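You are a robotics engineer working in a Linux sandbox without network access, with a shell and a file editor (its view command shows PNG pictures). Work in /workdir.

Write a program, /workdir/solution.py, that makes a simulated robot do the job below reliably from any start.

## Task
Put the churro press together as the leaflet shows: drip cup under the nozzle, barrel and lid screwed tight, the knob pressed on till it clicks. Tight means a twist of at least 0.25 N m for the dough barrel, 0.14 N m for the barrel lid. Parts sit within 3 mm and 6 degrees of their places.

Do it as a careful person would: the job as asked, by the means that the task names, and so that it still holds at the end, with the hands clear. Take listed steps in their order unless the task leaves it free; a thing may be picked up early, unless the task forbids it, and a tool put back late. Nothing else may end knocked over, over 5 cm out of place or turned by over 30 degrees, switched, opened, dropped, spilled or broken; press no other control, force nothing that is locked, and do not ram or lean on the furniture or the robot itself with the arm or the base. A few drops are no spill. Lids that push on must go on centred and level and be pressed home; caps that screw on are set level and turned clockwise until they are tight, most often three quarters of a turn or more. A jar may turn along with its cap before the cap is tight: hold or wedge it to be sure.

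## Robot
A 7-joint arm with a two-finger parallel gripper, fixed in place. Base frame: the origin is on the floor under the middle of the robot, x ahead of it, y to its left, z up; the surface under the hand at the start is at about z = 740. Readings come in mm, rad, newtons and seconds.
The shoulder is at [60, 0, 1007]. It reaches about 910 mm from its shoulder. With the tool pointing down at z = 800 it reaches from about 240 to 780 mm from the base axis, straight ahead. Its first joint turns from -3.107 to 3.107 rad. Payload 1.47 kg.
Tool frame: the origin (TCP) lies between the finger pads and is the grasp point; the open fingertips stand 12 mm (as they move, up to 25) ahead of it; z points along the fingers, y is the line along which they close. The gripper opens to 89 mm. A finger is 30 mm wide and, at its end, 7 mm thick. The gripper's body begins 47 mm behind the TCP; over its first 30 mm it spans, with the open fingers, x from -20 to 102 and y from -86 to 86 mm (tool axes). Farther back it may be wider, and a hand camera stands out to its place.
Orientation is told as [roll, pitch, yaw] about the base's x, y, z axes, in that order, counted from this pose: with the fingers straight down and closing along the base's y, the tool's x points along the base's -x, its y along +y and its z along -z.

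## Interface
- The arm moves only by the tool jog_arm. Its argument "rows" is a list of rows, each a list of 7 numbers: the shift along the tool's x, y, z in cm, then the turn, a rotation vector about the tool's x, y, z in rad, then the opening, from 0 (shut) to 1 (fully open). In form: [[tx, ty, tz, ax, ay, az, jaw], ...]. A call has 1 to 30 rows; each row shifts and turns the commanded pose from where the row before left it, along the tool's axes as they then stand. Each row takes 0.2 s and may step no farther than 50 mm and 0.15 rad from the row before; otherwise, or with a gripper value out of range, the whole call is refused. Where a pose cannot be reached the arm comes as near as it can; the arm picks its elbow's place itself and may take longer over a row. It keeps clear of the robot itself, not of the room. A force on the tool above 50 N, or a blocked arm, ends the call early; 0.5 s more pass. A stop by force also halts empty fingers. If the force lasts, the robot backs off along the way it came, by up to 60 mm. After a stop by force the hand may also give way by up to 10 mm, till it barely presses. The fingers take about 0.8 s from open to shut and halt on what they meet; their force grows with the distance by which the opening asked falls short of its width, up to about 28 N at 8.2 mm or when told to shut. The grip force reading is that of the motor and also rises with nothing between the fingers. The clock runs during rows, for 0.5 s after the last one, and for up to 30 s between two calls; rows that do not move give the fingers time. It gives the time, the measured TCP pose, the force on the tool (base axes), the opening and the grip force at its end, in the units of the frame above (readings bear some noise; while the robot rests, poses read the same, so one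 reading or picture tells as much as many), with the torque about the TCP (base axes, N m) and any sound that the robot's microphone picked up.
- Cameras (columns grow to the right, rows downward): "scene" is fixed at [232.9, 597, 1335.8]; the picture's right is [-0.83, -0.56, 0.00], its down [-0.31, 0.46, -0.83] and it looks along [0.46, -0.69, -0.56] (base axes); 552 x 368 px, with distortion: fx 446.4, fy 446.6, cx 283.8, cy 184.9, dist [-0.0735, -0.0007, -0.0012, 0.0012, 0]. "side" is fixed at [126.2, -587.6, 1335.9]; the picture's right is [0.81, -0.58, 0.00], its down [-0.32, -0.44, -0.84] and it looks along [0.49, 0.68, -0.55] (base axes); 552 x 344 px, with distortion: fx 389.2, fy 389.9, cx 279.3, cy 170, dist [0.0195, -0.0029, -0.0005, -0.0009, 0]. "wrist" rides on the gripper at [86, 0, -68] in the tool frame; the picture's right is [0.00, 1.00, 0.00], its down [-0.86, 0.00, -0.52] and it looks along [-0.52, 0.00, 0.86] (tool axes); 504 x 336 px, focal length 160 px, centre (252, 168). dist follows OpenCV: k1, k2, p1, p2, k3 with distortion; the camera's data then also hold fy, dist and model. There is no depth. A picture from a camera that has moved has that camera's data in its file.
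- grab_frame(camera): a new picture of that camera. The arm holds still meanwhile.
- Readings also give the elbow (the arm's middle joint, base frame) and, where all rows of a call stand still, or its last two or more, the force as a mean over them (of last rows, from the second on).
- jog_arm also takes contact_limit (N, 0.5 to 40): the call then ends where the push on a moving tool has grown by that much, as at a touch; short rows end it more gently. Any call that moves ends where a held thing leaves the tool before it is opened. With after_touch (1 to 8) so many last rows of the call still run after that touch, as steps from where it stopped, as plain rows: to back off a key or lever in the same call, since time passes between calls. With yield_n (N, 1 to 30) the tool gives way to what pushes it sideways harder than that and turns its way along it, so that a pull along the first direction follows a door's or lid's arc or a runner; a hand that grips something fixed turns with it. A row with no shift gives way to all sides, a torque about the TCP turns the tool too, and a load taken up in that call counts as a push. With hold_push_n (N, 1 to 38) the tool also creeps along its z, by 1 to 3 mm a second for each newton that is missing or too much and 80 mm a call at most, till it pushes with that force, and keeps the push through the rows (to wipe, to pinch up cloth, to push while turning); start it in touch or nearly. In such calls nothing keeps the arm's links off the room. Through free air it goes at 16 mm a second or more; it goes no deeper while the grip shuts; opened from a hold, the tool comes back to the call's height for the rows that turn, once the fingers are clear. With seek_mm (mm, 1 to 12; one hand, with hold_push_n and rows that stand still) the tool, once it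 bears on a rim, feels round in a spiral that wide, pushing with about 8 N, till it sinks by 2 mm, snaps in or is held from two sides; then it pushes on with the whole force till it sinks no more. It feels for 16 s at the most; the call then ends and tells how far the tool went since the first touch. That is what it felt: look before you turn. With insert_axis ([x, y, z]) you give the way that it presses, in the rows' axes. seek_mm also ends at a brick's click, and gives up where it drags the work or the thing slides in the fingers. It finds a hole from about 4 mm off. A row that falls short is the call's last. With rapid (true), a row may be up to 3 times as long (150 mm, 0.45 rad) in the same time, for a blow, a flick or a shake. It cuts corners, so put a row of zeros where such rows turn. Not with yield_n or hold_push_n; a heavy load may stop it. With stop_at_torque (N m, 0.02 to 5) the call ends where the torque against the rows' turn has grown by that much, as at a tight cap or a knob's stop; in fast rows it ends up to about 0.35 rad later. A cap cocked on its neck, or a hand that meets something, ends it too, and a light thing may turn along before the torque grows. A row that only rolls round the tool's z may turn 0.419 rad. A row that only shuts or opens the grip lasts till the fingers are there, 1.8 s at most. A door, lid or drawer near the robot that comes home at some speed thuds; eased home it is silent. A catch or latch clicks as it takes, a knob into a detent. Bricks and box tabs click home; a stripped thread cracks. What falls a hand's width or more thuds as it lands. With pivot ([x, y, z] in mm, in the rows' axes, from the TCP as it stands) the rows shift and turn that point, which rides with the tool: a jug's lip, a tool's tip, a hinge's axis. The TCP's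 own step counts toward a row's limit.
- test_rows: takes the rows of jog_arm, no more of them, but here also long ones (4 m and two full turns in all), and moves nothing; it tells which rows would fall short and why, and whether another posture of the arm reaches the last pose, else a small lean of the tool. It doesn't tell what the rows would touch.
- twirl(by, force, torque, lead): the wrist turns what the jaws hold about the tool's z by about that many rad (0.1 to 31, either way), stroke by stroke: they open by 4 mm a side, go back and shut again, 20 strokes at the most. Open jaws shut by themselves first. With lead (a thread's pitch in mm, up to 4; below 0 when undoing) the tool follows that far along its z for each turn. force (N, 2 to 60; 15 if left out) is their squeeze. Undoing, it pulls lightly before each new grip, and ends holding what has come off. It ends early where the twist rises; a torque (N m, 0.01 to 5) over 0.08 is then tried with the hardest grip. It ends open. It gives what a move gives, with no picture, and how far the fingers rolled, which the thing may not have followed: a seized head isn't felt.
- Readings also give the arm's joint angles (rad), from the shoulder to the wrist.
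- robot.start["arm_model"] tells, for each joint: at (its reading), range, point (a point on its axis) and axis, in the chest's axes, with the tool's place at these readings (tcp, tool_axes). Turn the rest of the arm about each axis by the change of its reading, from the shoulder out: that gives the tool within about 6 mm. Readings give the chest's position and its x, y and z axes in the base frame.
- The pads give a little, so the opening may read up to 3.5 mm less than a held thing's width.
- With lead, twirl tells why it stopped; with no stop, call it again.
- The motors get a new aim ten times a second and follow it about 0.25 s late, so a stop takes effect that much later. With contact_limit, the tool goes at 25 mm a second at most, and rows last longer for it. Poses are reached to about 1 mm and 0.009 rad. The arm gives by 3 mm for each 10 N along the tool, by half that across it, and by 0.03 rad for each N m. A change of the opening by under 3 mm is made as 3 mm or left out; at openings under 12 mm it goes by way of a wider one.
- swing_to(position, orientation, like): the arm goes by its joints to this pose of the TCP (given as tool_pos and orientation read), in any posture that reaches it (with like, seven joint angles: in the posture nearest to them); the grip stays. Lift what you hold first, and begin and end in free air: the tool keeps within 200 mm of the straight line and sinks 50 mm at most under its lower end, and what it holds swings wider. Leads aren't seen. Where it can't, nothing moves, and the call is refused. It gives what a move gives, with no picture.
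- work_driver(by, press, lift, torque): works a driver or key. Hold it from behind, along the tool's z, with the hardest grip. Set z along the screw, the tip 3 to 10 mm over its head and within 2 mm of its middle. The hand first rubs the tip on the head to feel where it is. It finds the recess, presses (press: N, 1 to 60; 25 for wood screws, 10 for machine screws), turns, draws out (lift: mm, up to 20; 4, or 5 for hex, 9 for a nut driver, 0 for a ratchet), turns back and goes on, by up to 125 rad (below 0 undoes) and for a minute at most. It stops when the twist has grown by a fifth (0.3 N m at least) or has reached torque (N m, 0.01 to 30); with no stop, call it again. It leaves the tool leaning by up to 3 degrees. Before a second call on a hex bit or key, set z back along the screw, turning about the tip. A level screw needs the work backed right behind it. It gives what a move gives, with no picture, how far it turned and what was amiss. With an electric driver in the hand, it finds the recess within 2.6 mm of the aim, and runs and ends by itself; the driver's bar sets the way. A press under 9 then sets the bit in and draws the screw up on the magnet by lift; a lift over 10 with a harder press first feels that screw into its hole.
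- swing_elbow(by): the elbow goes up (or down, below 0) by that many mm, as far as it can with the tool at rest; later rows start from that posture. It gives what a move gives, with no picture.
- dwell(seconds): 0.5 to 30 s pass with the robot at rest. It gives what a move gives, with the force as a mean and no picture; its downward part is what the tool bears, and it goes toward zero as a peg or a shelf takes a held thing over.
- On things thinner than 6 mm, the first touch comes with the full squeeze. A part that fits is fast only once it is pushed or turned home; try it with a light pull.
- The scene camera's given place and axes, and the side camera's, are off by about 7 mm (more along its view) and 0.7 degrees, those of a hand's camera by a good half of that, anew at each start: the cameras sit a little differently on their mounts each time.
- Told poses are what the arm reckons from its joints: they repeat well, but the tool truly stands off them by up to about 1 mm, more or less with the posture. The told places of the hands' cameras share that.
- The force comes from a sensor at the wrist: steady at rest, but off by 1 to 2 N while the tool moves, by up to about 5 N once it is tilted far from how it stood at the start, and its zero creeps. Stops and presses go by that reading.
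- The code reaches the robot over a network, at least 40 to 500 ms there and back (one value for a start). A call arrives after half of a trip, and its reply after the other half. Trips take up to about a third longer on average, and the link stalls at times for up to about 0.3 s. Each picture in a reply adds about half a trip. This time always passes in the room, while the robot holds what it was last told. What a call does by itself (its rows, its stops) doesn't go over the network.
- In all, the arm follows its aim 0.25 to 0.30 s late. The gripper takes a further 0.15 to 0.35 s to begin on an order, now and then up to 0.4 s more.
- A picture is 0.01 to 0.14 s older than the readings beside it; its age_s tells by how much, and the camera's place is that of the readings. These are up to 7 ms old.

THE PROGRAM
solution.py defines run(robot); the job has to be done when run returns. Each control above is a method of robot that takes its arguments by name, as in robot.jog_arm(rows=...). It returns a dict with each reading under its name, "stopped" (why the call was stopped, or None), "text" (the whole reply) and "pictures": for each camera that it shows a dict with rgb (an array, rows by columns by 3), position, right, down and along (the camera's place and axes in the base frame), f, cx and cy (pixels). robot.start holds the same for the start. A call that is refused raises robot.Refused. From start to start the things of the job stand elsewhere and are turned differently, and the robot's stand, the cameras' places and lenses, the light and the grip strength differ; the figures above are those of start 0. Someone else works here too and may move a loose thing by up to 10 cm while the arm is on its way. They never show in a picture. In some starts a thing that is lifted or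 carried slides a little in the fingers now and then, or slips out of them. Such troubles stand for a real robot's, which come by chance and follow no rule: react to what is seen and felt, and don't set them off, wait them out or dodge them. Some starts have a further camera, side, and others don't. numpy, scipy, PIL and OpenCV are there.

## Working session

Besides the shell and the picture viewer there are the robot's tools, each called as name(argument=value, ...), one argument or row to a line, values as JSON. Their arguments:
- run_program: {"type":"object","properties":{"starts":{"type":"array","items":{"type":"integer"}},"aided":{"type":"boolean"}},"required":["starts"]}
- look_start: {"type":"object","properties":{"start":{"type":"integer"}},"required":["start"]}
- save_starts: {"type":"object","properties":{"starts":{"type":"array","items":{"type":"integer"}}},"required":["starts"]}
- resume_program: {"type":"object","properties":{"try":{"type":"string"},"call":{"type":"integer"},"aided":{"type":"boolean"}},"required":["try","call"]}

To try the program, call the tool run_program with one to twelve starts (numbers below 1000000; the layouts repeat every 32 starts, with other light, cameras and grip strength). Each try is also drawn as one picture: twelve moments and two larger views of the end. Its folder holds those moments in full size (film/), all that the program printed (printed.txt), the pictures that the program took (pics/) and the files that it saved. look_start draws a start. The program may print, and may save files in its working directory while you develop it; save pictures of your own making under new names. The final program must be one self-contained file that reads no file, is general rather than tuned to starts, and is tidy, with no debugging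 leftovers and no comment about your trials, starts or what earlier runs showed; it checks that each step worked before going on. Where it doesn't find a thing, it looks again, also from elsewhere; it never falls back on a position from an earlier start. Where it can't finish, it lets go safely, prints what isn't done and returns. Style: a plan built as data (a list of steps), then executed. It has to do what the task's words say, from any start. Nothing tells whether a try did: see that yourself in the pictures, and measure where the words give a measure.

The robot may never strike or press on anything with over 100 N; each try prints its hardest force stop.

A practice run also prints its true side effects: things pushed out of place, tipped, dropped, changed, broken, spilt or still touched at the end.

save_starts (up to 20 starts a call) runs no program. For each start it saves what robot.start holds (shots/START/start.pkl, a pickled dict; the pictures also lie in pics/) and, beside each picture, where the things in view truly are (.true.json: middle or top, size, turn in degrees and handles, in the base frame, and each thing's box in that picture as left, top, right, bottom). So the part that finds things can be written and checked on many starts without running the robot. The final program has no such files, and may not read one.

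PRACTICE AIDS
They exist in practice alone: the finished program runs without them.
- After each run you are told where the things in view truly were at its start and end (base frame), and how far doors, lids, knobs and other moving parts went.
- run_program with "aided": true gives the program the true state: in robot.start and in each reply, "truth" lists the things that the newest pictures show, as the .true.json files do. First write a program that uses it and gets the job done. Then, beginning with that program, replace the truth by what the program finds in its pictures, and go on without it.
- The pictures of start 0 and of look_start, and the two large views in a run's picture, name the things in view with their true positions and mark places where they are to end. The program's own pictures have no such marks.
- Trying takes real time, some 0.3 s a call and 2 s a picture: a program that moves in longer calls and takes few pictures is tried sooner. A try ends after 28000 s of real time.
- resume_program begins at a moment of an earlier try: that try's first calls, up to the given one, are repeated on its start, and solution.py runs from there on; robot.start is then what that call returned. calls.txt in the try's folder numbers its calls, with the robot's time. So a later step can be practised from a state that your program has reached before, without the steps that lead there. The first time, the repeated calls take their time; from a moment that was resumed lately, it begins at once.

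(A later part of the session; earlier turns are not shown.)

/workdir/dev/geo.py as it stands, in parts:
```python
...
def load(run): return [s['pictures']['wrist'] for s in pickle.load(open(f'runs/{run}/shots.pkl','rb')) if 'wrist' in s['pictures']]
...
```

run_program(
  starts=[0,1,2,3,5,6,7,9,14,17,20,21],
  aided=true,
)

```text
start 0: the program ran to its end; ended at 20 s after 14 calls; force stops 0; side effects: none; picture: runs/009_start0/film.png
truly, at the start (base frame, mm): press stand middle [635.0, -30.0, 787.0], turned -90.0 degrees; drip cup middle [570.0, -225.0, 753.0], turned -90.0 degrees; star nozzle middle [585.0, 255.0, 753.0], turned -90.0 degrees; sealing ring middle [585.0, 168.0, 755.0], turned -90.0 degrees; plunger middle [705.0, 165.0, 827.0], turned -90.0 degrees; cross handle middle [660.0, -270.0, 753.0], turned -90.0 degrees; dough barrel middle [705.0, 250.0, 799.0], turned -90.0 degrees; barrel lid middle [570.0, -312.0, 753.0], turned -90.0 degrees; top knob middle [727.0, -270.0, 756.0], turned -90.0 degrees; grey spares tray middle [645.0, -270.0, 746.0], turned -90.0 degrees
truly, at the end (base frame, mm): press stand middle [635.0, -30.0, 787.0], turned -90.0 degrees; drip cup middle [570.0, -225.0, 753.0], turned -90.0 degrees; star nozzle middle [585.0, 255.0, 753.0], turned -90.0 degrees; sealing ring middle [585.0, 168.0, 755.0], turned -90.0 degrees; plunger middle [705.0, 165.0, 827.0], turned -90.0 degrees; cross handle middle [660.0, -270.0, 753.0], turned -90.0 degrees; dough barrel middle [705.0, 250.0, 799.0], turned -90.0 degrees; barrel lid middle [570.0, -312.0, 753.0], turned -90.0 degrees; top knob middle [727.0, -270.0, 756.0], turned -90.0 degrees; grey parts tray middle [645.0, 210.0, 746.0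], turned -90.0 degrees; churro press leaflet middle [915.0, -4.0, 873.0], turned -90.0 degrees; grey spares tray middle [645.0, -270.0, 746.0], turned -90.0 degrees

start 1: the program ran to its end; ended at 25 s after 14 calls; force stops 0; side effects: none; picture: runs/009_start1/film.png
truly, at the start (base frame, mm): press stand middle [635.0, -30.0, 787.0], turned -90.0 degrees; drip cup middle [570.0, -225.0, 753.0], turned -90.0 degrees; star nozzle middle [585.0, 255.0, 753.0], turned -90.0 degrees; sealing ring middle [585.0, 168.0, 755.0], turned -90.0 degrees; plunger middle [705.0, 165.0, 827.0], turned -90.0 degrees; cross handle middle [660.0, -270.0, 753.0], turned -90.0 degrees; dough barrel middle [705.0, 250.0, 799.0], turned -90.0 degrees; barrel lid middle [570.0, -312.0, 753.0], turned -90.0 degrees; top knob middle [727.0, -270.0, 756.0], turned -90.0 degrees; grey spares tray middle [645.0, -270.0, 746.0], turned -90.0 degrees
truly, at the end (base frame, mm): press stand middle [635.0, -30.0, 787.0], turned -90.0 degrees; drip cup middle [570.0, -225.0, 753.0], turned -90.0 degrees; star nozzle middle [585.0, 255.0, 753.0], turned -90.0 degrees; sealing ring middle [585.0, 168.0, 755.0], turned -90.0 degrees; plunger middle [705.0, 165.0, 827.0], turned -90.0 degrees; cross handle middle [660.0, -270.0, 753.0], turned -90.0 degrees; dough barrel middle [705.0, 250.0, 799.0], turned -90.0 degrees; barrel lid middle [570.0, -312.0, 753.0], turned -90.0 degrees; top knob middle [727.0, -270.0, 756.0], turned -90.0 degrees; grey parts tray middle [645.0, 210.0, 746.0], turned -90.0 degrees; churro press leaflet middle [905.0, 43.0, 873.0], turned -91.0 degrees; grey spares tray middle [645.0, -270.0, 746.0], turned -90.0 degrees

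start 2: the program ran to its end; ended at 21 s after 14 calls; force stops 0; side effects: none; picture: runs/009_start2/film.png
truly, at the start (base frame, mm): press stand middle [679.0, -74.0, 787.0], turned -95.0 degrees; drip cup middle [572.0, -281.0, 753.0], turned -91.0 degrees; star nozzle middle [585.0, 205.0, 753.0], turned -90.0 degrees; sealing ring middle [585.0, 118.0, 755.0], turned -90.0 degrees; plunger middle [705.0, 115.0, 827.0], turned -90.0 degrees; cross handle middle [662.0, -328.0, 753.0], turned -91.0 degrees; dough barrel middle [705.0, 200.0, 799.0], turned -90.0 degrees; barrel lid middle [571.0, -368.0, 753.0], turned -91.0 degrees; top knob middle [729.0, -329.0, 756.0], turned -91.0 degrees; grey spares tray middle [647.0, -327.0, 746.0], turned -91.0 degrees
truly, at the end (base frame, mm): press stand middle [679.0, -74.0, 787.0], turned -95.0 degrees; drip cup middle [572.0, -281.0, 753.0], turned -91.0 degrees; star nozzle middle [585.0, 205.0, 753.0], turned -90.0 degrees; sealing ring middle [585.0, 118.0, 755.0], turned -90.0 degrees; plunger middle [705.0, 115.0, 827.0], turned -90.0 degrees; cross handle middle [662.0, -328.0, 753.0], turned -91.0 degrees; dough barrel middle [705.0, 200.0, 799.0], turned -90.0 degrees; barrel lid middle [571.0, -368.0, 753.0], turned -91.0 degrees; top knob middle [729.0, -329.0, 756.0], turned -91.0 degrees; churro press leaflet middle [916.0, -62.0, 873.0], turned -91.0 degrees; grey parts tray middle [645.0, 160.0, 746.0], turned -90.0 degrees; grey spares tray middle [647.0, -327.0, 746.0], turned -91.0 degrees

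start 3: the program ran to its end; ended at 21 s after 14 calls; force stops 0; side effects: none; picture: runs/009_start3/film.png
truly, at the start (base frame, mm): press stand middle [668.0, -113.0, 787.0], turned -1.0 degrees; drip cup middle [570.0, -325.0, 753.0], turned -90.0 degrees; star nozzle middle [584.0, 153.0, 753.0], turned -87.0 degrees; sealing ring middle [589.0, 66.0, 755.0], turned -87.0 degrees; plunger middle [709.0, 70.0, 827.0], turned -87.0 degrees; cross handle middle [660.0, -370.0, 753.0], turned -90.0 degrees; dough barrel middle [704.0, 155.0, 799.0], turned -87.0 degrees; barrel lid middle [570.0, -412.0, 753.0], turned -90.0 degrees; top knob middle [727.0, -370.0, 756.0], turned -90.0 degrees; grey parts tray middle [646.0, 112.0, 746.0], turned -87.0 degrees
truly, at the end (base frame, mm): press stand middle [668.0, -113.0, 787.0], turned -1.0 degrees; drip cup middle [570.0, -325.0, 753.0], turned -90.0 degrees; star nozzle middle [584.0, 153.0, 753.0], turned -87.0 degrees; sealing ring middle [589.0, 66.0, 755.0], turned -87.0 degrees; plunger middle [709.0, 70.0, 827.0], turned -87.0 degrees; cross handle middle [660.0, -370.0, 753.0], turned -90.0 degrees; dough barrel middle [704.0, 155.0, 799.0], turned -87.0 degrees; barrel lid middle [570.0, -412.0, 753.0], turned -90.0 degrees; top knob middle [727.0, -370.0, 756.0], turned -90.0 degrees; grey parts tray middle [646.0, 112.0, 746.0], turned -87.0 degrees; churro press leaflet middle [909.0, -67.0, 873.0], turned -88.0 degrees; grey spares tray middle [645.0, -370.0, 746.0], turned -90.0 degrees

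start 5: the program ran to its end; ended at 27 s after 14 calls; force stops 0; side effects: none; picture: runs/009_start5/film.png
truly, at the start (base frame, mm): press stand middle [636.0, 70.0, 787.0], turned -90.0 degrees; drip cup middle [570.0, -125.0, 753.0], turned -90.0 degrees; star nozzle middle [565.0, 349.0, 753.0], turned -84.0 degrees; sealing ring middle [574.0, 262.0, 755.0], turned -84.0 degrees; plunger middle [694.0, 272.0, 827.0], turned -84.0 degrees; cross handle middle [660.0, -170.0, 753.0], turned -90.0 degrees; dough barrel middle [685.0, 356.0, 799.0], turned -84.0 degrees; barrel lid middle [570.0, -212.0, 753.0], turned -90.0 degrees; top knob middle [727.0, -170.0, 756.0], turned -90.0 degrees; grey parts tray middle [629.0, 310.0, 746.0], turned -84.0 degrees
truly, at the end (base frame, mm): press stand middle [636.0, 70.0, 787.0], turned -90.0 degrees; drip cup middle [570.0, -125.0, 753.0], turned -90.0 degrees; star nozzle middle [565.0, 349.0, 753.0], turned -84.0 degrees; sealing ring middle [574.0, 262.0, 755.0], turned -84.0 degrees; plunger middle [694.0, 272.0, 827.0], turned -84.0 degrees; cross handle middle [660.0, -170.0, 753.0], turned -90.0 degrees; dough barrel middle [685.0, 356.0, 799.0], turned -84.0 degrees; barrel lid middle [570.0, -212.0, 753.0], turned -90.0 degrees; top knob middle [727.0, -170.0, 756.0], turned -90.0 degrees; churro press leaflet middle [898.0, 93.0, 873.0], turned -91.0 degrees; grey parts tray middle [629.0, 310.0, 746.0], turned -84.0 degrees; grey spares tray middle [645.0, -170.0, 746.0], turned -90.0 degrees

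start 6: the program ran to its end; ended at 21 s after 14 calls; force stops 0; side effects: none; picture: runs/009_start6/film.png
truly, at the start (base frame, mm): press stand middle [678.0, -54.0, 787.0], turned 14.0 degrees; drip cup middle [572.0, -221.0, 753.0], turned -91.0 degrees; star nozzle middle [588.0, 255.0, 753.0], turned -91.0 degrees; sealing ring middle [587.0, 168.0, 755.0], turned -91.0 degrees; plunger middle [707.0, 163.0, 827.0], turned -91.0 degrees; cross handle middle [661.0, -267.0, 753.0], turned -91.0 degrees; dough barrel middle [708.0, 248.0, 799.0], turned -91.0 degrees; barrel lid middle [571.0, -308.0, 753.0], turned -91.0 degrees; top knob middle [728.0, -268.0, 756.0], turned -91.0 degrees; grey parts tray middle [648.0, 209.0, 746.0], turned -91.0 degrees
truly, at the end (base frame, mm): press stand middle [678.0, -54.0, 787.0], turned 14.0 degrees; drip cup middle [572.0, -221.0, 753.0], turned -91.0 degrees; star nozzle middle [588.0, 255.0, 753.0], turned -91.0 degrees; sealing ring middle [587.0, 168.0, 755.0], turned -91.0 degrees; plunger middle [707.0, 163.0, 827.0], turned -91.0 degrees; cross handle middle [661.0, -267.0, 753.0], turned -91.0 degrees; dough barrel middle [708.0, 248.0, 799.0], turned -91.0 degrees; barrel lid middle [571.0, -308.0, 753.0], turned -91.0 degrees; top knob middle [728.0, -268.0, 756.0], turned -91.0 degrees; churro press leaflet middle [906.0, 17.0, 873.0], turned -93.0 degrees; grey parts tray middle [648.0, 209.0, 746.0], turned -91.0 degrees; grey spares tray middle [646.0, -267.0, 746.0], turned -91.0 degrees

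start 7: the program ran to its end; ended at 25 s after 14 calls; force stops 0; side effects: none; picture: runs/009_start7/film.png
truly, at the start (base frame, mm): press stand middle [695.0, 84.0, 787.0], turned -162.0 degrees; drip cup middle [570.0, -125.0, 753.0], turned -90.0 degrees; star nozzle middle [578.0, 357.0, 753.0], turned -89.0 degrees; sealing ring middle [579.0, 270.0, 755.0], turned -89.0 degrees; plunger middle [699.0, 268.0, 827.0], turned -89.0 degrees; cross handle middle [660.0, -170.0, 753.0], turned -90.0 degrees; dough barrel middle [698.0, 353.0, 799.0], turned -89.0 degrees; barrel lid middle [570.0, -212.0, 753.0], turned -90.0 degrees; top knob middle [727.0, -170.0, 756.0], turned -90.0 degrees; grey spares tray middle [645.0, -170.0, 746.0], turned -90.0 degrees
truly, at the end (base frame, mm): press stand middle [695.0, 84.0, 787.0], turned -162.0 degrees; drip cup middle [570.0, -125.0, 753.0], turned -90.0 degrees; star nozzle middle [578.0, 357.0, 753.0], turned -89.0 degrees; sealing ring middle [579.0, 270.0, 755.0], turned -89.0 degrees; plunger middle [699.0, 268.0, 827.0], turned -89.0 degrees; cross handle middle [660.0, -170.0, 753.0], turned -90.0 degrees; dough barrel middle [698.0, 353.0, 799.0], turned -89.0 degrees; barrel lid middle [570.0, -212.0, 753.0], turned -90.0 degrees; top knob middle [727.0, -170.0, 756.0], turned -90.0 degrees; churro press leaflet middle [914.0, 38.0, 873.0], turned -87.0 degrees; grey parts tray middle [639.0, 313.0, 746.0], turned -89.0 degrees; grey spares tray middle [645.0, -170.0, 746.0], turned -90.0 degrees

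start 9: the program ran to its end; ended at 24 s after 14 calls; force stops 0; side effects: none; picture: runs/009_start9/film.png
truly, at the start (base frame, mm): press stand middle [711.0, -114.0, 787.0], turned 102.0 degrees; drip cup middle [570.0, -325.0, 753.0], turned -90.0 degrees; star nozzle middle [569.0, 151.0, 753.0], turned -87.0 degrees; sealing ring middle [575.0, 64.0, 755.0], turned -87.0 degrees; plunger middle [695.0, 68.0, 827.0], turned -87.0 degrees; cross handle middle [660.0, -370.0, 753.0], turned -90.0 degrees; dough barrel middle [690.0, 153.0, 799.0], turned -87.0 degrees; barrel lid middle [570.0, -412.0, 753.0], turned -90.0 degrees; top knob middle [727.0, -370.0, 756.0], turned -90.0 degrees
truly, at the end (base frame, mm): press stand middle [711.0, -114.0, 787.0], turned 102.0 degrees; drip cup middle [570.0, -325.0, 753.0], turned -90.0 degrees; star nozzle middle [569.0, 151.0, 753.0], turned -87.0 degrees; sealing ring middle [575.0, 64.0, 755.0], turned -87.0 degrees; plunger middle [695.0, 68.0, 827.0], turned -87.0 degrees; cross handle middle [660.0, -370.0, 753.0], turned -90.0 degrees; dough barrel middle [690.0, 153.0, 799.0], turned -87.0 degrees; barrel lid middle [570.0, -412.0, 753.0], turned -90.0 degrees; top knob middle [727.0, -370.0, 756.0], turned -90.0 degrees; churro press leaflet middle [921.0, -114.0, 873.0], turned -90.0 degrees; grey parts tray middle [632.0, 110.0, 746.0], turned -87.0 degrees; grey spares tray middle [645.0, -370.0, 746.0], turned -90.0 degrees

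start 14: the program ran to its end; ended at 20 s after 14 calls; force stops 0; side effects: none; picture: runs/009_start14/film.png
truly, at the start (base frame, mm): press stand middle [685.0, -71.0, 787.0], turned 169.0 degrees; drip cup middle [572.0, -231.0, 753.0], turned -92.0 degrees; star nozzle middle [589.0, 251.0, 753.0], turned -90.0 degrees; sealing ring middle [589.0, 164.0, 755.0], turned -90.0 degrees; plunger middle [709.0, 161.0, 827.0], turned -90.0 degrees; cross handle middle [661.0, -279.0, 753.0], turned -92.0 degrees; dough barrel middle [709.0, 246.0, 799.0], turned -90.0 degrees; barrel lid middle [569.0, -318.0, 753.0], turned -92.0 degrees; top knob middle [728.0, -281.0, 756.0], turned -92.0 degrees
truly, at the end (base frame, mm): press stand middle [685.0, -71.0, 787.0], turned 169.0 degrees; drip cup middle [572.0, -231.0, 753.0], turned -92.0 degrees; star nozzle middle [589.0, 251.0, 753.0], turned -90.0 degrees; sealing ring middle [589.0, 164.0, 755.0], turned -90.0 degrees; plunger middle [709.0, 161.0, 827.0], turned -90.0 degrees; cross handle middle [661.0, -279.0, 753.0], turned -92.0 degrees; dough barrel middle [709.0, 246.0, 799.0], turned -90.0 degrees; barrel lid middle [569.0, -318.0, 753.0], turned -92.0 degrees; top knob middle [728.0, -281.0, 756.0], turned -92.0 degrees; churro press leaflet middle [903.0, -27.0, 873.0], turned -92.0 degrees; grey spares tray middle [646.0, -279.0, 746.0], turned -92.0 degrees; grey parts tray middle [649.0, 206.0, 746.0], turned -90.0 degrees

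start 17: the program ran to its end; ended at 25 s after 14 calls; force stops 0; side effects: none; picture: runs/009_start17/film.png
truly, at the start (base frame, mm): press stand middle [675.0, 16.0, 787.0], turned -19.0 degrees; drip cup middle [570.0, -175.0, 753.0], turned -90.0 degrees; star nozzle middle [585.0, 305.0, 753.0], turned -90.0 degrees; sealing ring middle [585.0, 218.0, 755.0], turned -90.0 degrees; plunger middle [705.0, 215.0, 827.0], turned -90.0 degrees; cross handle middle [660.0, -220.0, 753.0], turned -90.0 degrees; dough barrel middle [705.0, 300.0, 799.0], turned -90.0 degrees; barrel lid middle [570.0, -262.0, 753.0], turned -90.0 degrees; top knob middle [727.0, -220.0, 756.0], turned -90.0 degrees; grey spares tray middle [645.0, -220.0, 746.0], turned -90.0 degrees
truly, at the end (base frame, mm): press stand middle [675.0, 16.0, 787.0], turned -19.0 degrees; drip cup middle [570.0, -175.0, 753.0], turned -90.0 degrees; star nozzle middle [585.0, 305.0, 753.0], turned -90.0 degrees; sealing ring middle [585.0, 218.0, 755.0], turned -90.0 degrees; plunger middle [705.0, 215.0, 827.0], turned -90.0 degrees; cross handle middle [660.0, -220.0, 753.0], turned -90.0 degrees; dough barrel middle [705.0, 300.0, 799.0], turned -90.0 degrees; barrel lid middle [570.0, -262.0, 753.0], turned -90.0 degrees; top knob middle [727.0, -220.0, 756.0], turned -90.0 degrees; churro press leaflet middle [907.0, 23.0, 873.0], turned -88.0 degrees; grey parts tray middle [645.0, 260.0, 746.0], turned -90.0 degrees; grey spares tray middle [645.0, -220.0, 746.0], turned -90.0 degrees

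start 20: the program ran to its end; ended at 24 s after 14 calls; force stops 0; side effects: none; picture: runs/009_start20/film.png
truly, at the start (base frame, mm): press stand middle [683.0, 75.0, 787.0], turned -72.0 degrees; drip cup middle [573.0, -133.0, 753.0], turned -91.0 degrees; star nozzle middle [585.0, 348.0, 753.0], turned -89.0 degrees; sealing ring middle [587.0, 261.0, 755.0], turned -89.0 degrees; plunger middle [707.0, 261.0, 827.0], turned -89.0 degrees; cross handle middle [662.0, -179.0, 753.0], turned -91.0 degrees; dough barrel middle [705.0, 346.0, 799.0], turned -89.0 degrees; barrel lid middle [572.0, -220.0, 753.0], turned -91.0 degrees; top knob middle [729.0, -180.0, 756.0], turned -91.0 degrees; grey parts tray middle [646.0, 305.0, 746.0], turned -89.0 degrees
truly, at the end (base frame, mm): press stand middle [683.0, 75.0, 787.0], turned -72.0 degrees; drip cup middle [573.0, -133.0, 753.0], turned -91.0 degrees; star nozzle middle [585.0, 348.0, 753.0], turned -89.0 degrees; sealing ring middle [587.0, 261.0, 755.0], turned -89.0 degrees; plunger middle [707.0, 261.0, 827.0], turned -89.0 degrees; cross handle middle [662.0, -179.0, 753.0], turned -91.0 degrees; dough barrel middle [705.0, 346.0, 799.0], turned -89.0 degrees; barrel lid middle [572.0, -220.0, 753.0], turned -91.0 degrees; top knob middle [729.0, -180.0, 756.0], turned -91.0 degrees; churro press leaflet middle [914.0, 124.0, 873.0], turned -92.0 degrees; grey parts tray middle [646.0, 305.0, 746.0], turned -89.0 degrees; grey spares tray middle [647.0, -179.0, 746.0], turned -91.0 degrees

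start 21: the program ran to its end; ended at 21 s after 14 calls; force stops 0; side effects: none; picture: runs/009_start21/film.png
truly, at the start (base frame, mm): press stand middle [715.0, 61.0, 787.0], turned 96.0 degrees; drip cup middle [570.0, -125.0, 753.0], turned -90.0 degrees; star nozzle middle [583.0, 360.0, 753.0], turned -90.0 degrees; sealing ring middle [583.0, 273.0, 755.0], turned -90.0 degrees; plunger middle [703.0, 270.0, 827.0], turned -90.0 degrees; cross handle middle [660.0, -170.0, 753.0], turned -90.0 degrees; dough barrel middle [703.0, 355.0, 799.0], turned -90.0 degrees; barrel lid middle [570.0, -212.0, 753.0], turned -90.0 degrees; top knob middle [727.0, -170.0, 756.0], turned -90.0 degrees; grey parts tray middle [643.0, 315.0, 746.0], turned -90.0 degrees
truly, at the end (base frame, mm): press stand middle [715.0, 61.0, 787.0], turned 96.0 degrees; drip cup middle [570.0, -125.0, 753.0], turned -90.0 degrees; star nozzle middle [583.0, 360.0, 753.0], turned -90.0 degrees; sealing ring middle [583.0, 273.0, 755.0], turned -90.0 degrees; plunger middle [703.0, 270.0, 827.0], turned -90.0 degrees; cross handle middle [660.0, -170.0, 753.0], turned -90.0 degrees; dough barrel middle [703.0, 355.0, 799.0], turned -90.0 degrees; barrel lid middle [570.0, -212.0, 753.0], turned -90.0 degrees; top knob middle [727.0, -170.0, 756.0], turned -90.0 degrees; churro press leaflet middle [917.0, 88.0, 873.0], turned -90.0 degrees; grey parts tray middle [643.0, 315.0, 746.0], turned -90.0 degrees; grey spares tray middle [645.0, -170.0, 746.0], turned -90.0 degrees
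```

```bash
cd /workdir && ls && ls dev runs && cat dev/base2.py && cat dev/geo.py
```

```text
dev
pics
runs
shots
solution.py
start0
dev:
a.png
b.png
base.py
base2.py
c.png
g1.py
geo.py
lay.py
leaf.png
m_scene.png
m_side.png
m_wrist.png
mont.py
sh.py
t.py

runs:
003_start0
004_start0
005_start0
006_start0
007_start0
008_start0
009_start0
009_start1
009_start14
009_start17
009_start2
009_start20
009_start21
009_start3
009_start5
009_start6
009_start7
009_start9
import numpy as np, cv2, pickle
from scipy.spatial.transform import Rotation as Rot
R0=np.diag([-1.,1,-1]); PI=np.pi
def ori(o): return Rot.from_euler('xyz',o).as_matrix()@R0
def tip(w): return 25.1-55+np.sqrt(55**2-(w/2-9)**2)
def pose(yaw,lean=0,toward=0):
    return Rot.from_rotvec(lean*np.array([np.sin(toward),-np.cos(toward),0])).as_matrix()@ori([0,0,yaw])
def brief(r):
    skip=('t:','tool_pos','orientation','wrist_force','moment','opening','finger_force','joint','elbow','chest','mean force')
    ex=[l for l in r['text'].split('\n') if not l.startswith(skip+('stopped',))]
    return f"t{r['t']} {r['tool_pos']} {r['orientation']} F{r.get('mean force',r['wrist_force'])} M{r['moment']} o{r['opening']} g{r['finger_force']} {r['stopped'] or ''} {ex or ''}"
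class Arm:
    def __init__(s,robot):
        s.r=robot; s.take(robot.start); s.jaw=min(1,s.last['opening']/88.7); s.shots=[]
    def take(s,r,tag=''):
        s.last=r; s.p=np.array(r['tool_pos'],float); s.R=ori(r['orientation']); print(tag,brief(r)); return r
    def rows(s,p,R,jaw,step=45,turn=0.14):
        p=np.array(p,float); rv=Rot.from_matrix(s.R.T@R).as_rotvec()
        n=max(1,int(np.ceil(max(np.linalg.norm(p-s.p)/step,np.linalg.norm(rv)/turn))))
        Rc=s.R.copy(); out=[]
        for i in range(n):
            out.append([*(Rc.T@(p-s.p)/n/10),*(rv/n),jaw]); Rc=Rc@Rot.from_rotvec(rv/n).as_matrix()
        return [[float(x) for x in r] for r in out]
    def go(s,p,R=None,w=None,step=45,turn=0.14,fine=0,**kw):
        R=s.R if R is None else R
        if w is not None: s.jaw=min(1,w/88.7)
        rows=s.rows(p,R,s.jaw,step,turn)
        for i in range(0,len(rows),30):
            r=s.take(s.r.jog_arm(rows=rows[i:i+30],**kw),f'go{np.round(p,1).tolist()}')
            if r['stopped']: return r
        for i in range(fine):
            if np.linalg.norm(s.p-p)<.3 and Rot.from_matrix(s.R.T@R).magnitude()<.003: break
            r=s.take(s.r.jog_arm(rows=s.rows(p,R,s.jaw)),'   fine')
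        return r
    def by(s,d,**kw): return s.go(s.p+d,**kw)
    def grip(s,w):
        s.jaw=min(1,w/88.7); return s.take(s.r.jog_arm(rows=[[0]*6+[s.jaw]]),'grip')
    def still(s,n,**kw): return s.take(s.r.jog_arm(rows=[[0]*6+[s.jaw]]*n,**kw),f'still{kw}')
    def snap(s,cam='wrist',show=()):
        r=s.r.grab_frame(camera=cam); s.shots.append({**r,'state':s.last}); pickle.dump(s.shots,open('shots.pkl','wb'))
        print('snap',len(s.shots)-1,[(t['name'],t['centre'],t['yaw'],t['tilt']) for t in r.get('truth',[]) if any(n in t['name'] for n in show)])
        return r
import pickle,cv2,numpy as np
from scipy.spatial.transform import Rotation as Rot
from scipy.optimize import least_squares
from scipy.ndimage import map_coordinates, gaussian_filter
def load(run): return [s['pictures']['wrist'] for s in pickle.load(open(f'runs/{run}/shots.pkl','rb')) if 'wrist' in s['pictures']]
def cam(p,c):
    R=np.stack([p['right'],p['down'],p['along']],1); u,_,v=np.linalg.svd(R); R=u@v
    return R@Rot.from_rotvec(c[3:]/100).as_matrix(), p['position']+R@c[:3]
def proj(p,c,X):
    R,t=cam(p,c); d=(X-t)@R; return np.stack([p['cx']+p['f']*d[...,0]/d[...,2],p['cy']+p['f']*d[...,1]/d[...,2]],-1)
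def ray(p,c,uv):
    R,t=cam(p,c); return t,R@np.array([(uv[0]-p['cx'])/p['f'],(uv[1]-p['cy'])/p['f'],1])
def atz(p,c,uv,z):
    t,d=ray(p,c,uv); return t+d*(z-t[2])/d[2]
def circ(x,y,z,r,n=120):
    a=np.linspace(0,2*np.pi,n); return np.stack([x+r*np.cos(a),y+r*np.sin(a),z+0*a],1)
def line(a,b,n=30): return np.linspace(np.array(a,float),np.array(b,float),n)
def draw(p,c,curves,box=None,sc=4):
    im=cv2.resize(p['rgb'][...,::-1],None,fx=sc,fy=sc,interpolation=cv2.INTER_CUBIC)
    for X in curves:
        R,t=cam(p,c); X=X[((X-t)@R)[:,2]>5]
        for q in (proj(p,c,X)+.5)*sc-.5: cv2.circle(im,(int(round(q[0]*16)),int(round(q[1]*16))),12,(0,255,0),-1,cv2.LINE_AA,4)
    if box: im=im[box[1]*sc:box[3]*sc,box[0]*sc:box[2]*sc]
    return im
def edges(p,q,nrm,w):
    s=np.arange(-w-1,w+1.01,.25)
    pts=q[:,None]+nrm[:,None]*s[None,:,None]
    if 'sm' not in p: p['sm']=gaussian_filter(p['rgb'].astype(float),(.6,.6,0))
    v=np.stack([map_coordinates(p['sm'][...,k],[pts[...,1],pts[...,0]],order=1,mode='nearest') for k in range(3)],-1)
    g=np.linalg.norm(v[:,4:]-v[:,:-4],axis=2); s=s[2:-2]
    gs=g*np.exp(-.5*(s/w)**2); gs[:,1:-1]*=(g[:,1:-1]>=g[:,2:])&(g[:,1:-1]>=g[:,:-2]); gs[:,[0,-1]]=0
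    k=gs.argmax(1).clip(1,len(s)-2); i=np.arange(len(q)); a,b,cc=g[i,k-1],g[i,k],g[i,k+1]
    d=s[k]+.25*np.clip(.5*(a-cc)/np.minimum(a-2*b+cc,-1e-6),-1,1)
    ok=(q[:,0]>3)&(q[:,0]<500)&(q[:,1]>3)&(q[:,1]<332)&(gs.max(1)>5)
    return d,ok
def fit(model,x0,pics,c,ws=(3,2,1.5,1.5),prior=0.02):
    x=np.array(x0,float)
    for w in ws:
        obs=[]
        for p in pics:
            for k,X in enumerate(model(x,p)):
                q=proj(p,c,X); t=np.gradient(q,axis=0); t/=np.linalg.norm(t,axis=1)[:,None]+1e-9; n=np.c_[t[:,1],-t[:,0]]
                d,ok=edges(p,q,n,w); obs.append((p,k,(q+n*d[:,None]),n,ok))
        f=lambda x: np.concatenate([((proj(p,c,model(x,p)[k])-e)*n).sum(1)[ok] for p,k,e,n,ok in obs]+[(x-x0)*prior])
        r=least_squares(f,x,loss='cauchy',f_scale=.3); x=r.x
    return np.round(x,2),round(np.median(np.abs(r.fun)),2)
```

```bash
cd /workdir && cat solution.py && cat dev/sh.py && cat dev/g1.py && cat shots/0/pics/*wrist*.true.json | head -c 3500
```

```text
import numpy as np, cv2, pickle
from scipy.spatial.transform import Rotation as Rot
R0=np.diag([-1.,1,-1]); PI=np.pi
def ori(o): return Rot.from_euler('xyz',o).as_matrix()@R0
def tip(w): return 25.1-55+np.sqrt(55**2-(w/2-9)**2)
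def pose(yaw,lean=0,toward=0):
    return Rot.from_rotvec(lean*np.array([np.sin(toward),-np.cos(toward),0])).as_matrix()@ori([0,0,yaw])
def brief(r):
    skip=('t:','tool_pos','orientation','wrist_force','moment','opening','finger_force','joint','elbow','chest','mean force')
    ex=[l for l in r['text'].split('\n') if not l.startswith(skip+('stopped',))]
    return f"t{r['t']} {r['tool_pos']} {r['orientation']} F{r.get('mean force',r['wrist_force'])} M{r['moment']} o{r['opening']} g{r['finger_force']} {r['stopped'] or ''} {ex or ''}"
class Arm:
    def __init__(s,robot):
        s.r=robot; s.take(robot.start); s.jaw=min(1,s.last['opening']/88.7); s.shots=[]
    def take(s,r,tag=''):
        s.last=r; s.p=np.array(r['tool_pos'],float); s.R=ori(r['orientation']); return r
    def rows(s,p,R,jaw,step=45,turn=0.14):
        p=np.array(p,float); rv=Rot.from_matrix(s.R.T@R).as_rotvec()
        n=max(1,int(np.ceil(max(np.linalg.norm(p-s.p)/step,np.linalg.norm(rv)/turn))))
        Rc=s.R.copy(); out=[]
        for i in range(n):
            out.append([*(Rc.T@(p-s.p)/n/10),*(rv/n),jaw]); Rc=Rc@Rot.from_rotvec(rv/n).as_matrix()
        return [[float(x) for x in r] for r in out]
    def go(s,p,R=None,w=None,step=45,turn=0.14,fine=0,**kw):
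        R=s.R if R is None else R
        if w is not None: s.jaw=min(1,w/88.7)
        rows=s.rows(p,R,s.jaw,step,turn)
        for i in range(0,len(rows),30):
            r=s.take(s.r.jog_arm(rows=rows[i:i+30],**kw),f'go{np.round(p,1).tolist()}')
            if r['stopped']: return r
        for i in range(fine):
            if np.linalg.norm(s.p-p)<.3 and Rot.from_matrix(s.R.T@R).magnitude()<.003: break
            r=s.take(s.r.jog_arm(rows=s.rows(p,R,s.jaw)),'   fine')
        return r
    def by(s,d,**kw): return s.go(s.p+d,**kw)
    def grip(s,w):
        s.jaw=min(1,w/88.7); return s.take(s.r.jog_arm(rows=[[0]*6+[s.jaw]]),'grip')
    def still(s,n,**kw): return s.take(s.r.jog_arm(rows=[[0]*6+[s.jaw]]*n,**kw),f'still{kw}')
    def snap(s,cam='wrist',show=()):
        r=s.r.grab_frame(camera=cam); s.shots.append({**r,'state':s.last}); pickle.dump(s.shots,open('shots.pkl','wb'))
        pass
        return r
def run(robot):
    a=Arm(robot)
    a.take(robot.swing_to(position=[520,0,1020],orientation=[0,0,np.pi],like=[0,0,0,1.6,0,1.6,0]))
    for y in (-190,0,190):
        a.go([570,y,980],pose(PI,.3,0),w=89); r=a.snap()
    t=[t for t in r['truth'] if 'stand' in t['name']][0]; y=np.radians(t['yaw']+90)
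    X,Y=np.array(t['centre'][:2])+18*np.array([np.cos(y),np.sin(y)])
    a.go([X,Y,980],pose(PI))
    for yaw in (PI/2,PI,3*PI/2):
        a.go([X-30*np.cos(yaw),Y-30*np.sin(yaw),885],pose(yaw)); a.snap()
import pickle,cv2,numpy as np,sys,glob
run=sorted(glob.glob(f'runs/{sys.argv[1]}*'))[-1]
S=pickle.load(open(f'{run}/shots.pkl','rb'))
idx=eval(sys.argv[2]); nc=int(sys.argv[3]) if len(sys.argv)>3 else 3; sc=float(sys.argv[4]) if len(sys.argv)>4 else 1
box=eval(sys.argv[5]) if len(sys.argv)>5 else (0,0,504,336)
ims=[]
for i in idx:
    im=cv2.resize(list(S[i]['pictures'].values())[0]['rgb'][...,::-1],(504,336))[box[1]:box[3],box[0]:box[2]]
    im=cv2.resize(im,None,fx=sc,fy=sc,interpolation=cv2.INTER_CUBIC); cv2.putText(im,str(i),(3,16),0,.6,(255,0,255),2); ims.append(im)
while len(ims)%nc: ims.append(ims[0]*0)
cv2.imwrite('dev/a.png',np.vstack([np.hstack(ims[i:i+nc]) for i in range(0,len(ims),nc)]))
import sys; sys.path.insert(0,'dev')
from geo import *
P=load('004_start0'); Q=load('003_start0')
for p in P+Q: p['cx']-=.5; p['cy']-=.5
c=np.array([-1.2243243,-0.21513622,4.08091842,-0.02723541,-0.43945153,1.01902736])
{"time_s": 0.0, "things": [{"name": "press stand", "centre": [635.0, -30.0, 787.0], "size": [160.0, 135.0, 94.0], "yaw": -90.0, "tilt": 0, "foot_top_z": [740.0, 834.0], "box": [250, 177, 308, 233]}, {"name": "drip cup", "centre": [570.0, -225.0, 753.0], "size": [56.0, 56.0, 18.0], "yaw": -90.0, "tilt": 0, "foot_top_z": [744.0, 762.0], "box": [196, 171, 218, 191]}, {"name": "star nozzle", "centre": [585.0, 255.0, 753.0], "size": [49.0, 49.0, 18.0], "yaw": -90.0, "tilt": 0, "foot_top_z": [744.0, 762.0], "box": [373, 177, 394, 192]}, {"name": "sealing ring", "centre": [585.0, 168.0, 755.0], "size": [49.0, 49.0, 6.0], "yaw": -90.0, "tilt": 0, "foot_top_z": [752.0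, 758.0], "box": [341, 176, 360, 192]}, {"name": "plunger", "centre": [705.0, 165.0, 827.0], "size": [41.0, 41.0, 166.0], "yaw": -90.0, "tilt": 0, "foot_top_z": [744.0, 910.0]}, {"name": "cross handle", "centre": [660.0, -270.0, 753.0], "size": [120.0, 22.0, 18.0], "yaw": -90.0, "tilt": 0, "foot_top_z": [744.0, 762.0], "box": [178, 200, 218, 210]}, {"name": "dough barrel", "centre": [705.0, 250.0, 799.0], "size": [49.0, 49.0, 110.0], "yaw": -90.0, "tilt": 0, "foot_top_z": [744.0, 854.0], "box": [355, 207, 398, 249]}, {"name": "barrel lid", "centre": [570.0, -312.0, 753.0], "size": [58.0, 58.0, 19.0], "yaw": -90.0, "tilt": 0, "foot_top_z": [744.0, 763.0], "box": [163, 171, 188, 192]}, {"name": "top knob", "centre": [727.0, -270.0, 756.0], "size": [26.0, 26.0, 24.0], "yaw": -90.0, "tilt": 0, "foot_top_z": [744.0, 768.0], "box": [197, 216, 205, 226]}, {"name": "grey spares tray", "centre": [645.0, -270.0, 746.0], "size": [200.0, 260.0, 13.0], "yaw": -90.0, "tilt": 0, "foot_top_z": [740.0, 753.0], "box": [150, 161, 233, 230]}]}
```

```bash
cd /workdir && python dev/sh.py 009_start9 "[0,1,2,3,4,5]" 3 1.2 && python - <<'E'
import pickle
S=pickle.load(open('runs/009_start9/shots.pkl','rb'))
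print(S[0].keys()); print({k:v for k,v in S[0]['pictures']['wrist'].items() if k!='rgb'})
print(S[0]['state']['text'])
for s in S: print([t['name'] for t in s['truth']])
E
```

```text
dict_keys(['stopped', 'text', 'taken', 'truth', 'pictures', 'state'])
{'position': array([ 631.9, -191.6, 1070.5]), 'right': array([-0.0066, -1.    , -0.003 ]), 'down': array([-0.9713,  0.0057,  0.2378]), 'along': array([-0.2377,  0.0045, -0.9713]), 'f': 160.0, 'cx': 252.0, 'cy': 168.0, 'age_s': 0.036}
t: 5.6
tool_pos: [570.0, -190.2, 979.8]
orientation: [-0.005, 0.304, 3.134]
wrist_force: [-0.3, 0.0, -0.3]
moment: [-0.01, -0.06, 0.01]
opening: 88.7
finger_force: 0.1
joint angles: [-0.337, 0.051, -0.059, 2.037, 0.171, 0.782, -0.494]
elbow: [122.2, -25.1, 1297.0]
joints allow a turn about the tool's z of: [3.491, -2.443]
chest position: [0.0, -0.1, 1007.2]
chest axes: [[1.0, 0.0, 0.0], [0.0, 1.0, 0.0], [0.0, 0.0, 1.0]]
['press stand', 'drip cup', 'star nozzle', 'sealing ring', 'plunger', 'cross handle', 'dough barrel', 'barrel lid', 'top knob', 'grey spares tray', 'churro press leaflet', 'grey parts tray']
['press stand', 'drip cup', 'star nozzle', 'sealing ring', 'plunger', 'cross handle', 'dough barrel', 'barrel lid', 'top knob', 'grey parts tray', 'churro press leaflet', 'grey spares tray']
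['press stand', 'drip cup', 'star nozzle', 'sealing ring', 'plunger', 'cross handle', 'dough barrel', 'barrel lid', 'top knob', 'grey parts tray']
['press stand', 'drip cup', 'star nozzle', 'sealing ring', 'plunger', 'cross handle', 'dough barrel', 'barrel lid', 'top knob', 'churro press leaflet', 'grey spares tray', 'grey parts tray']
['press stand', 'drip cup', 'star nozzle', 'sealing ring', 'plunger', 'cross handle', 'dough barrel', 'barrel lid', 'top knob', 'churro press leaflet', 'grey parts tray', 'grey spares tray']
['press stand', 'drip cup', 'star nozzle', 'sealing ring', 'plunger', 'cross handle', 'dough barrel', 'barrel lid', 'top knob', 'churro press leaflet', 'grey parts tray', 'grey spares tray']
```

View /workdir/dev/a.png

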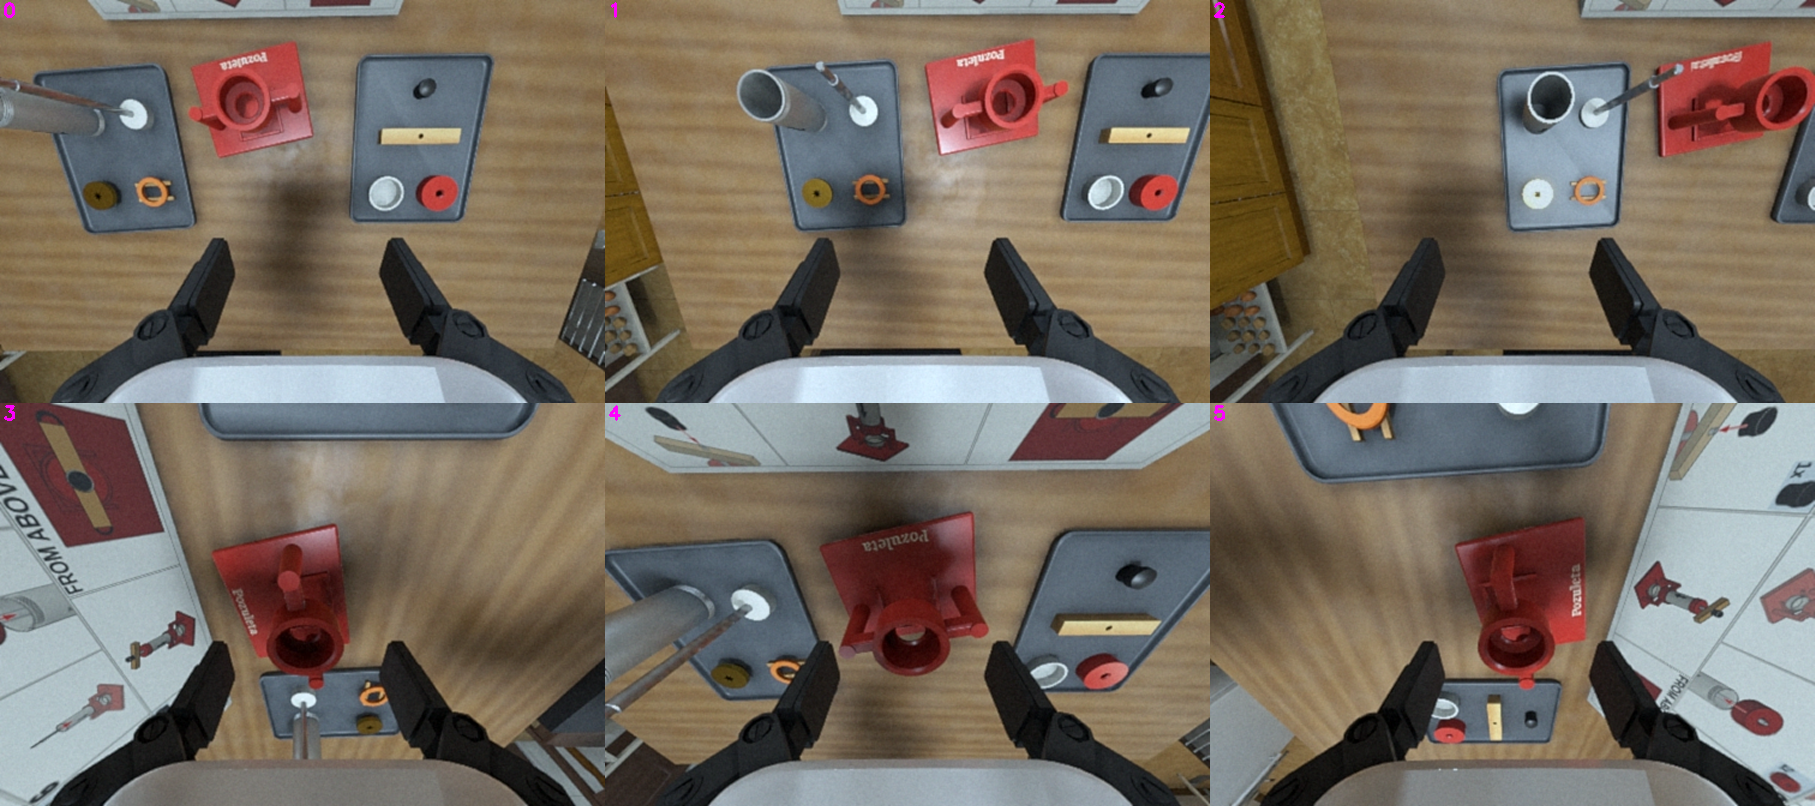

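```bash
cd /workdir && python - <<'E'
import pickle,cv2,numpy as np
ims=[]
for s in (0,1,2,3,5,6,7,14,17,20,21,9):
    S=pickle.load(open(f'runs/009_start{s}/shots.pkl','rb'))
    im=S[1]['pictures']['wrist']['rgb'][:230,:,::-1].copy(); cv2.putText(im,str(s),(3,16),0,.6,(255,0,255),2); ims.append(im)
cv2.imwrite('dev/a.png',np.vstack([np.hstack(ims[i:i+3]) for i in range(0,12,3)]))
E
```

```text
(no output)
```

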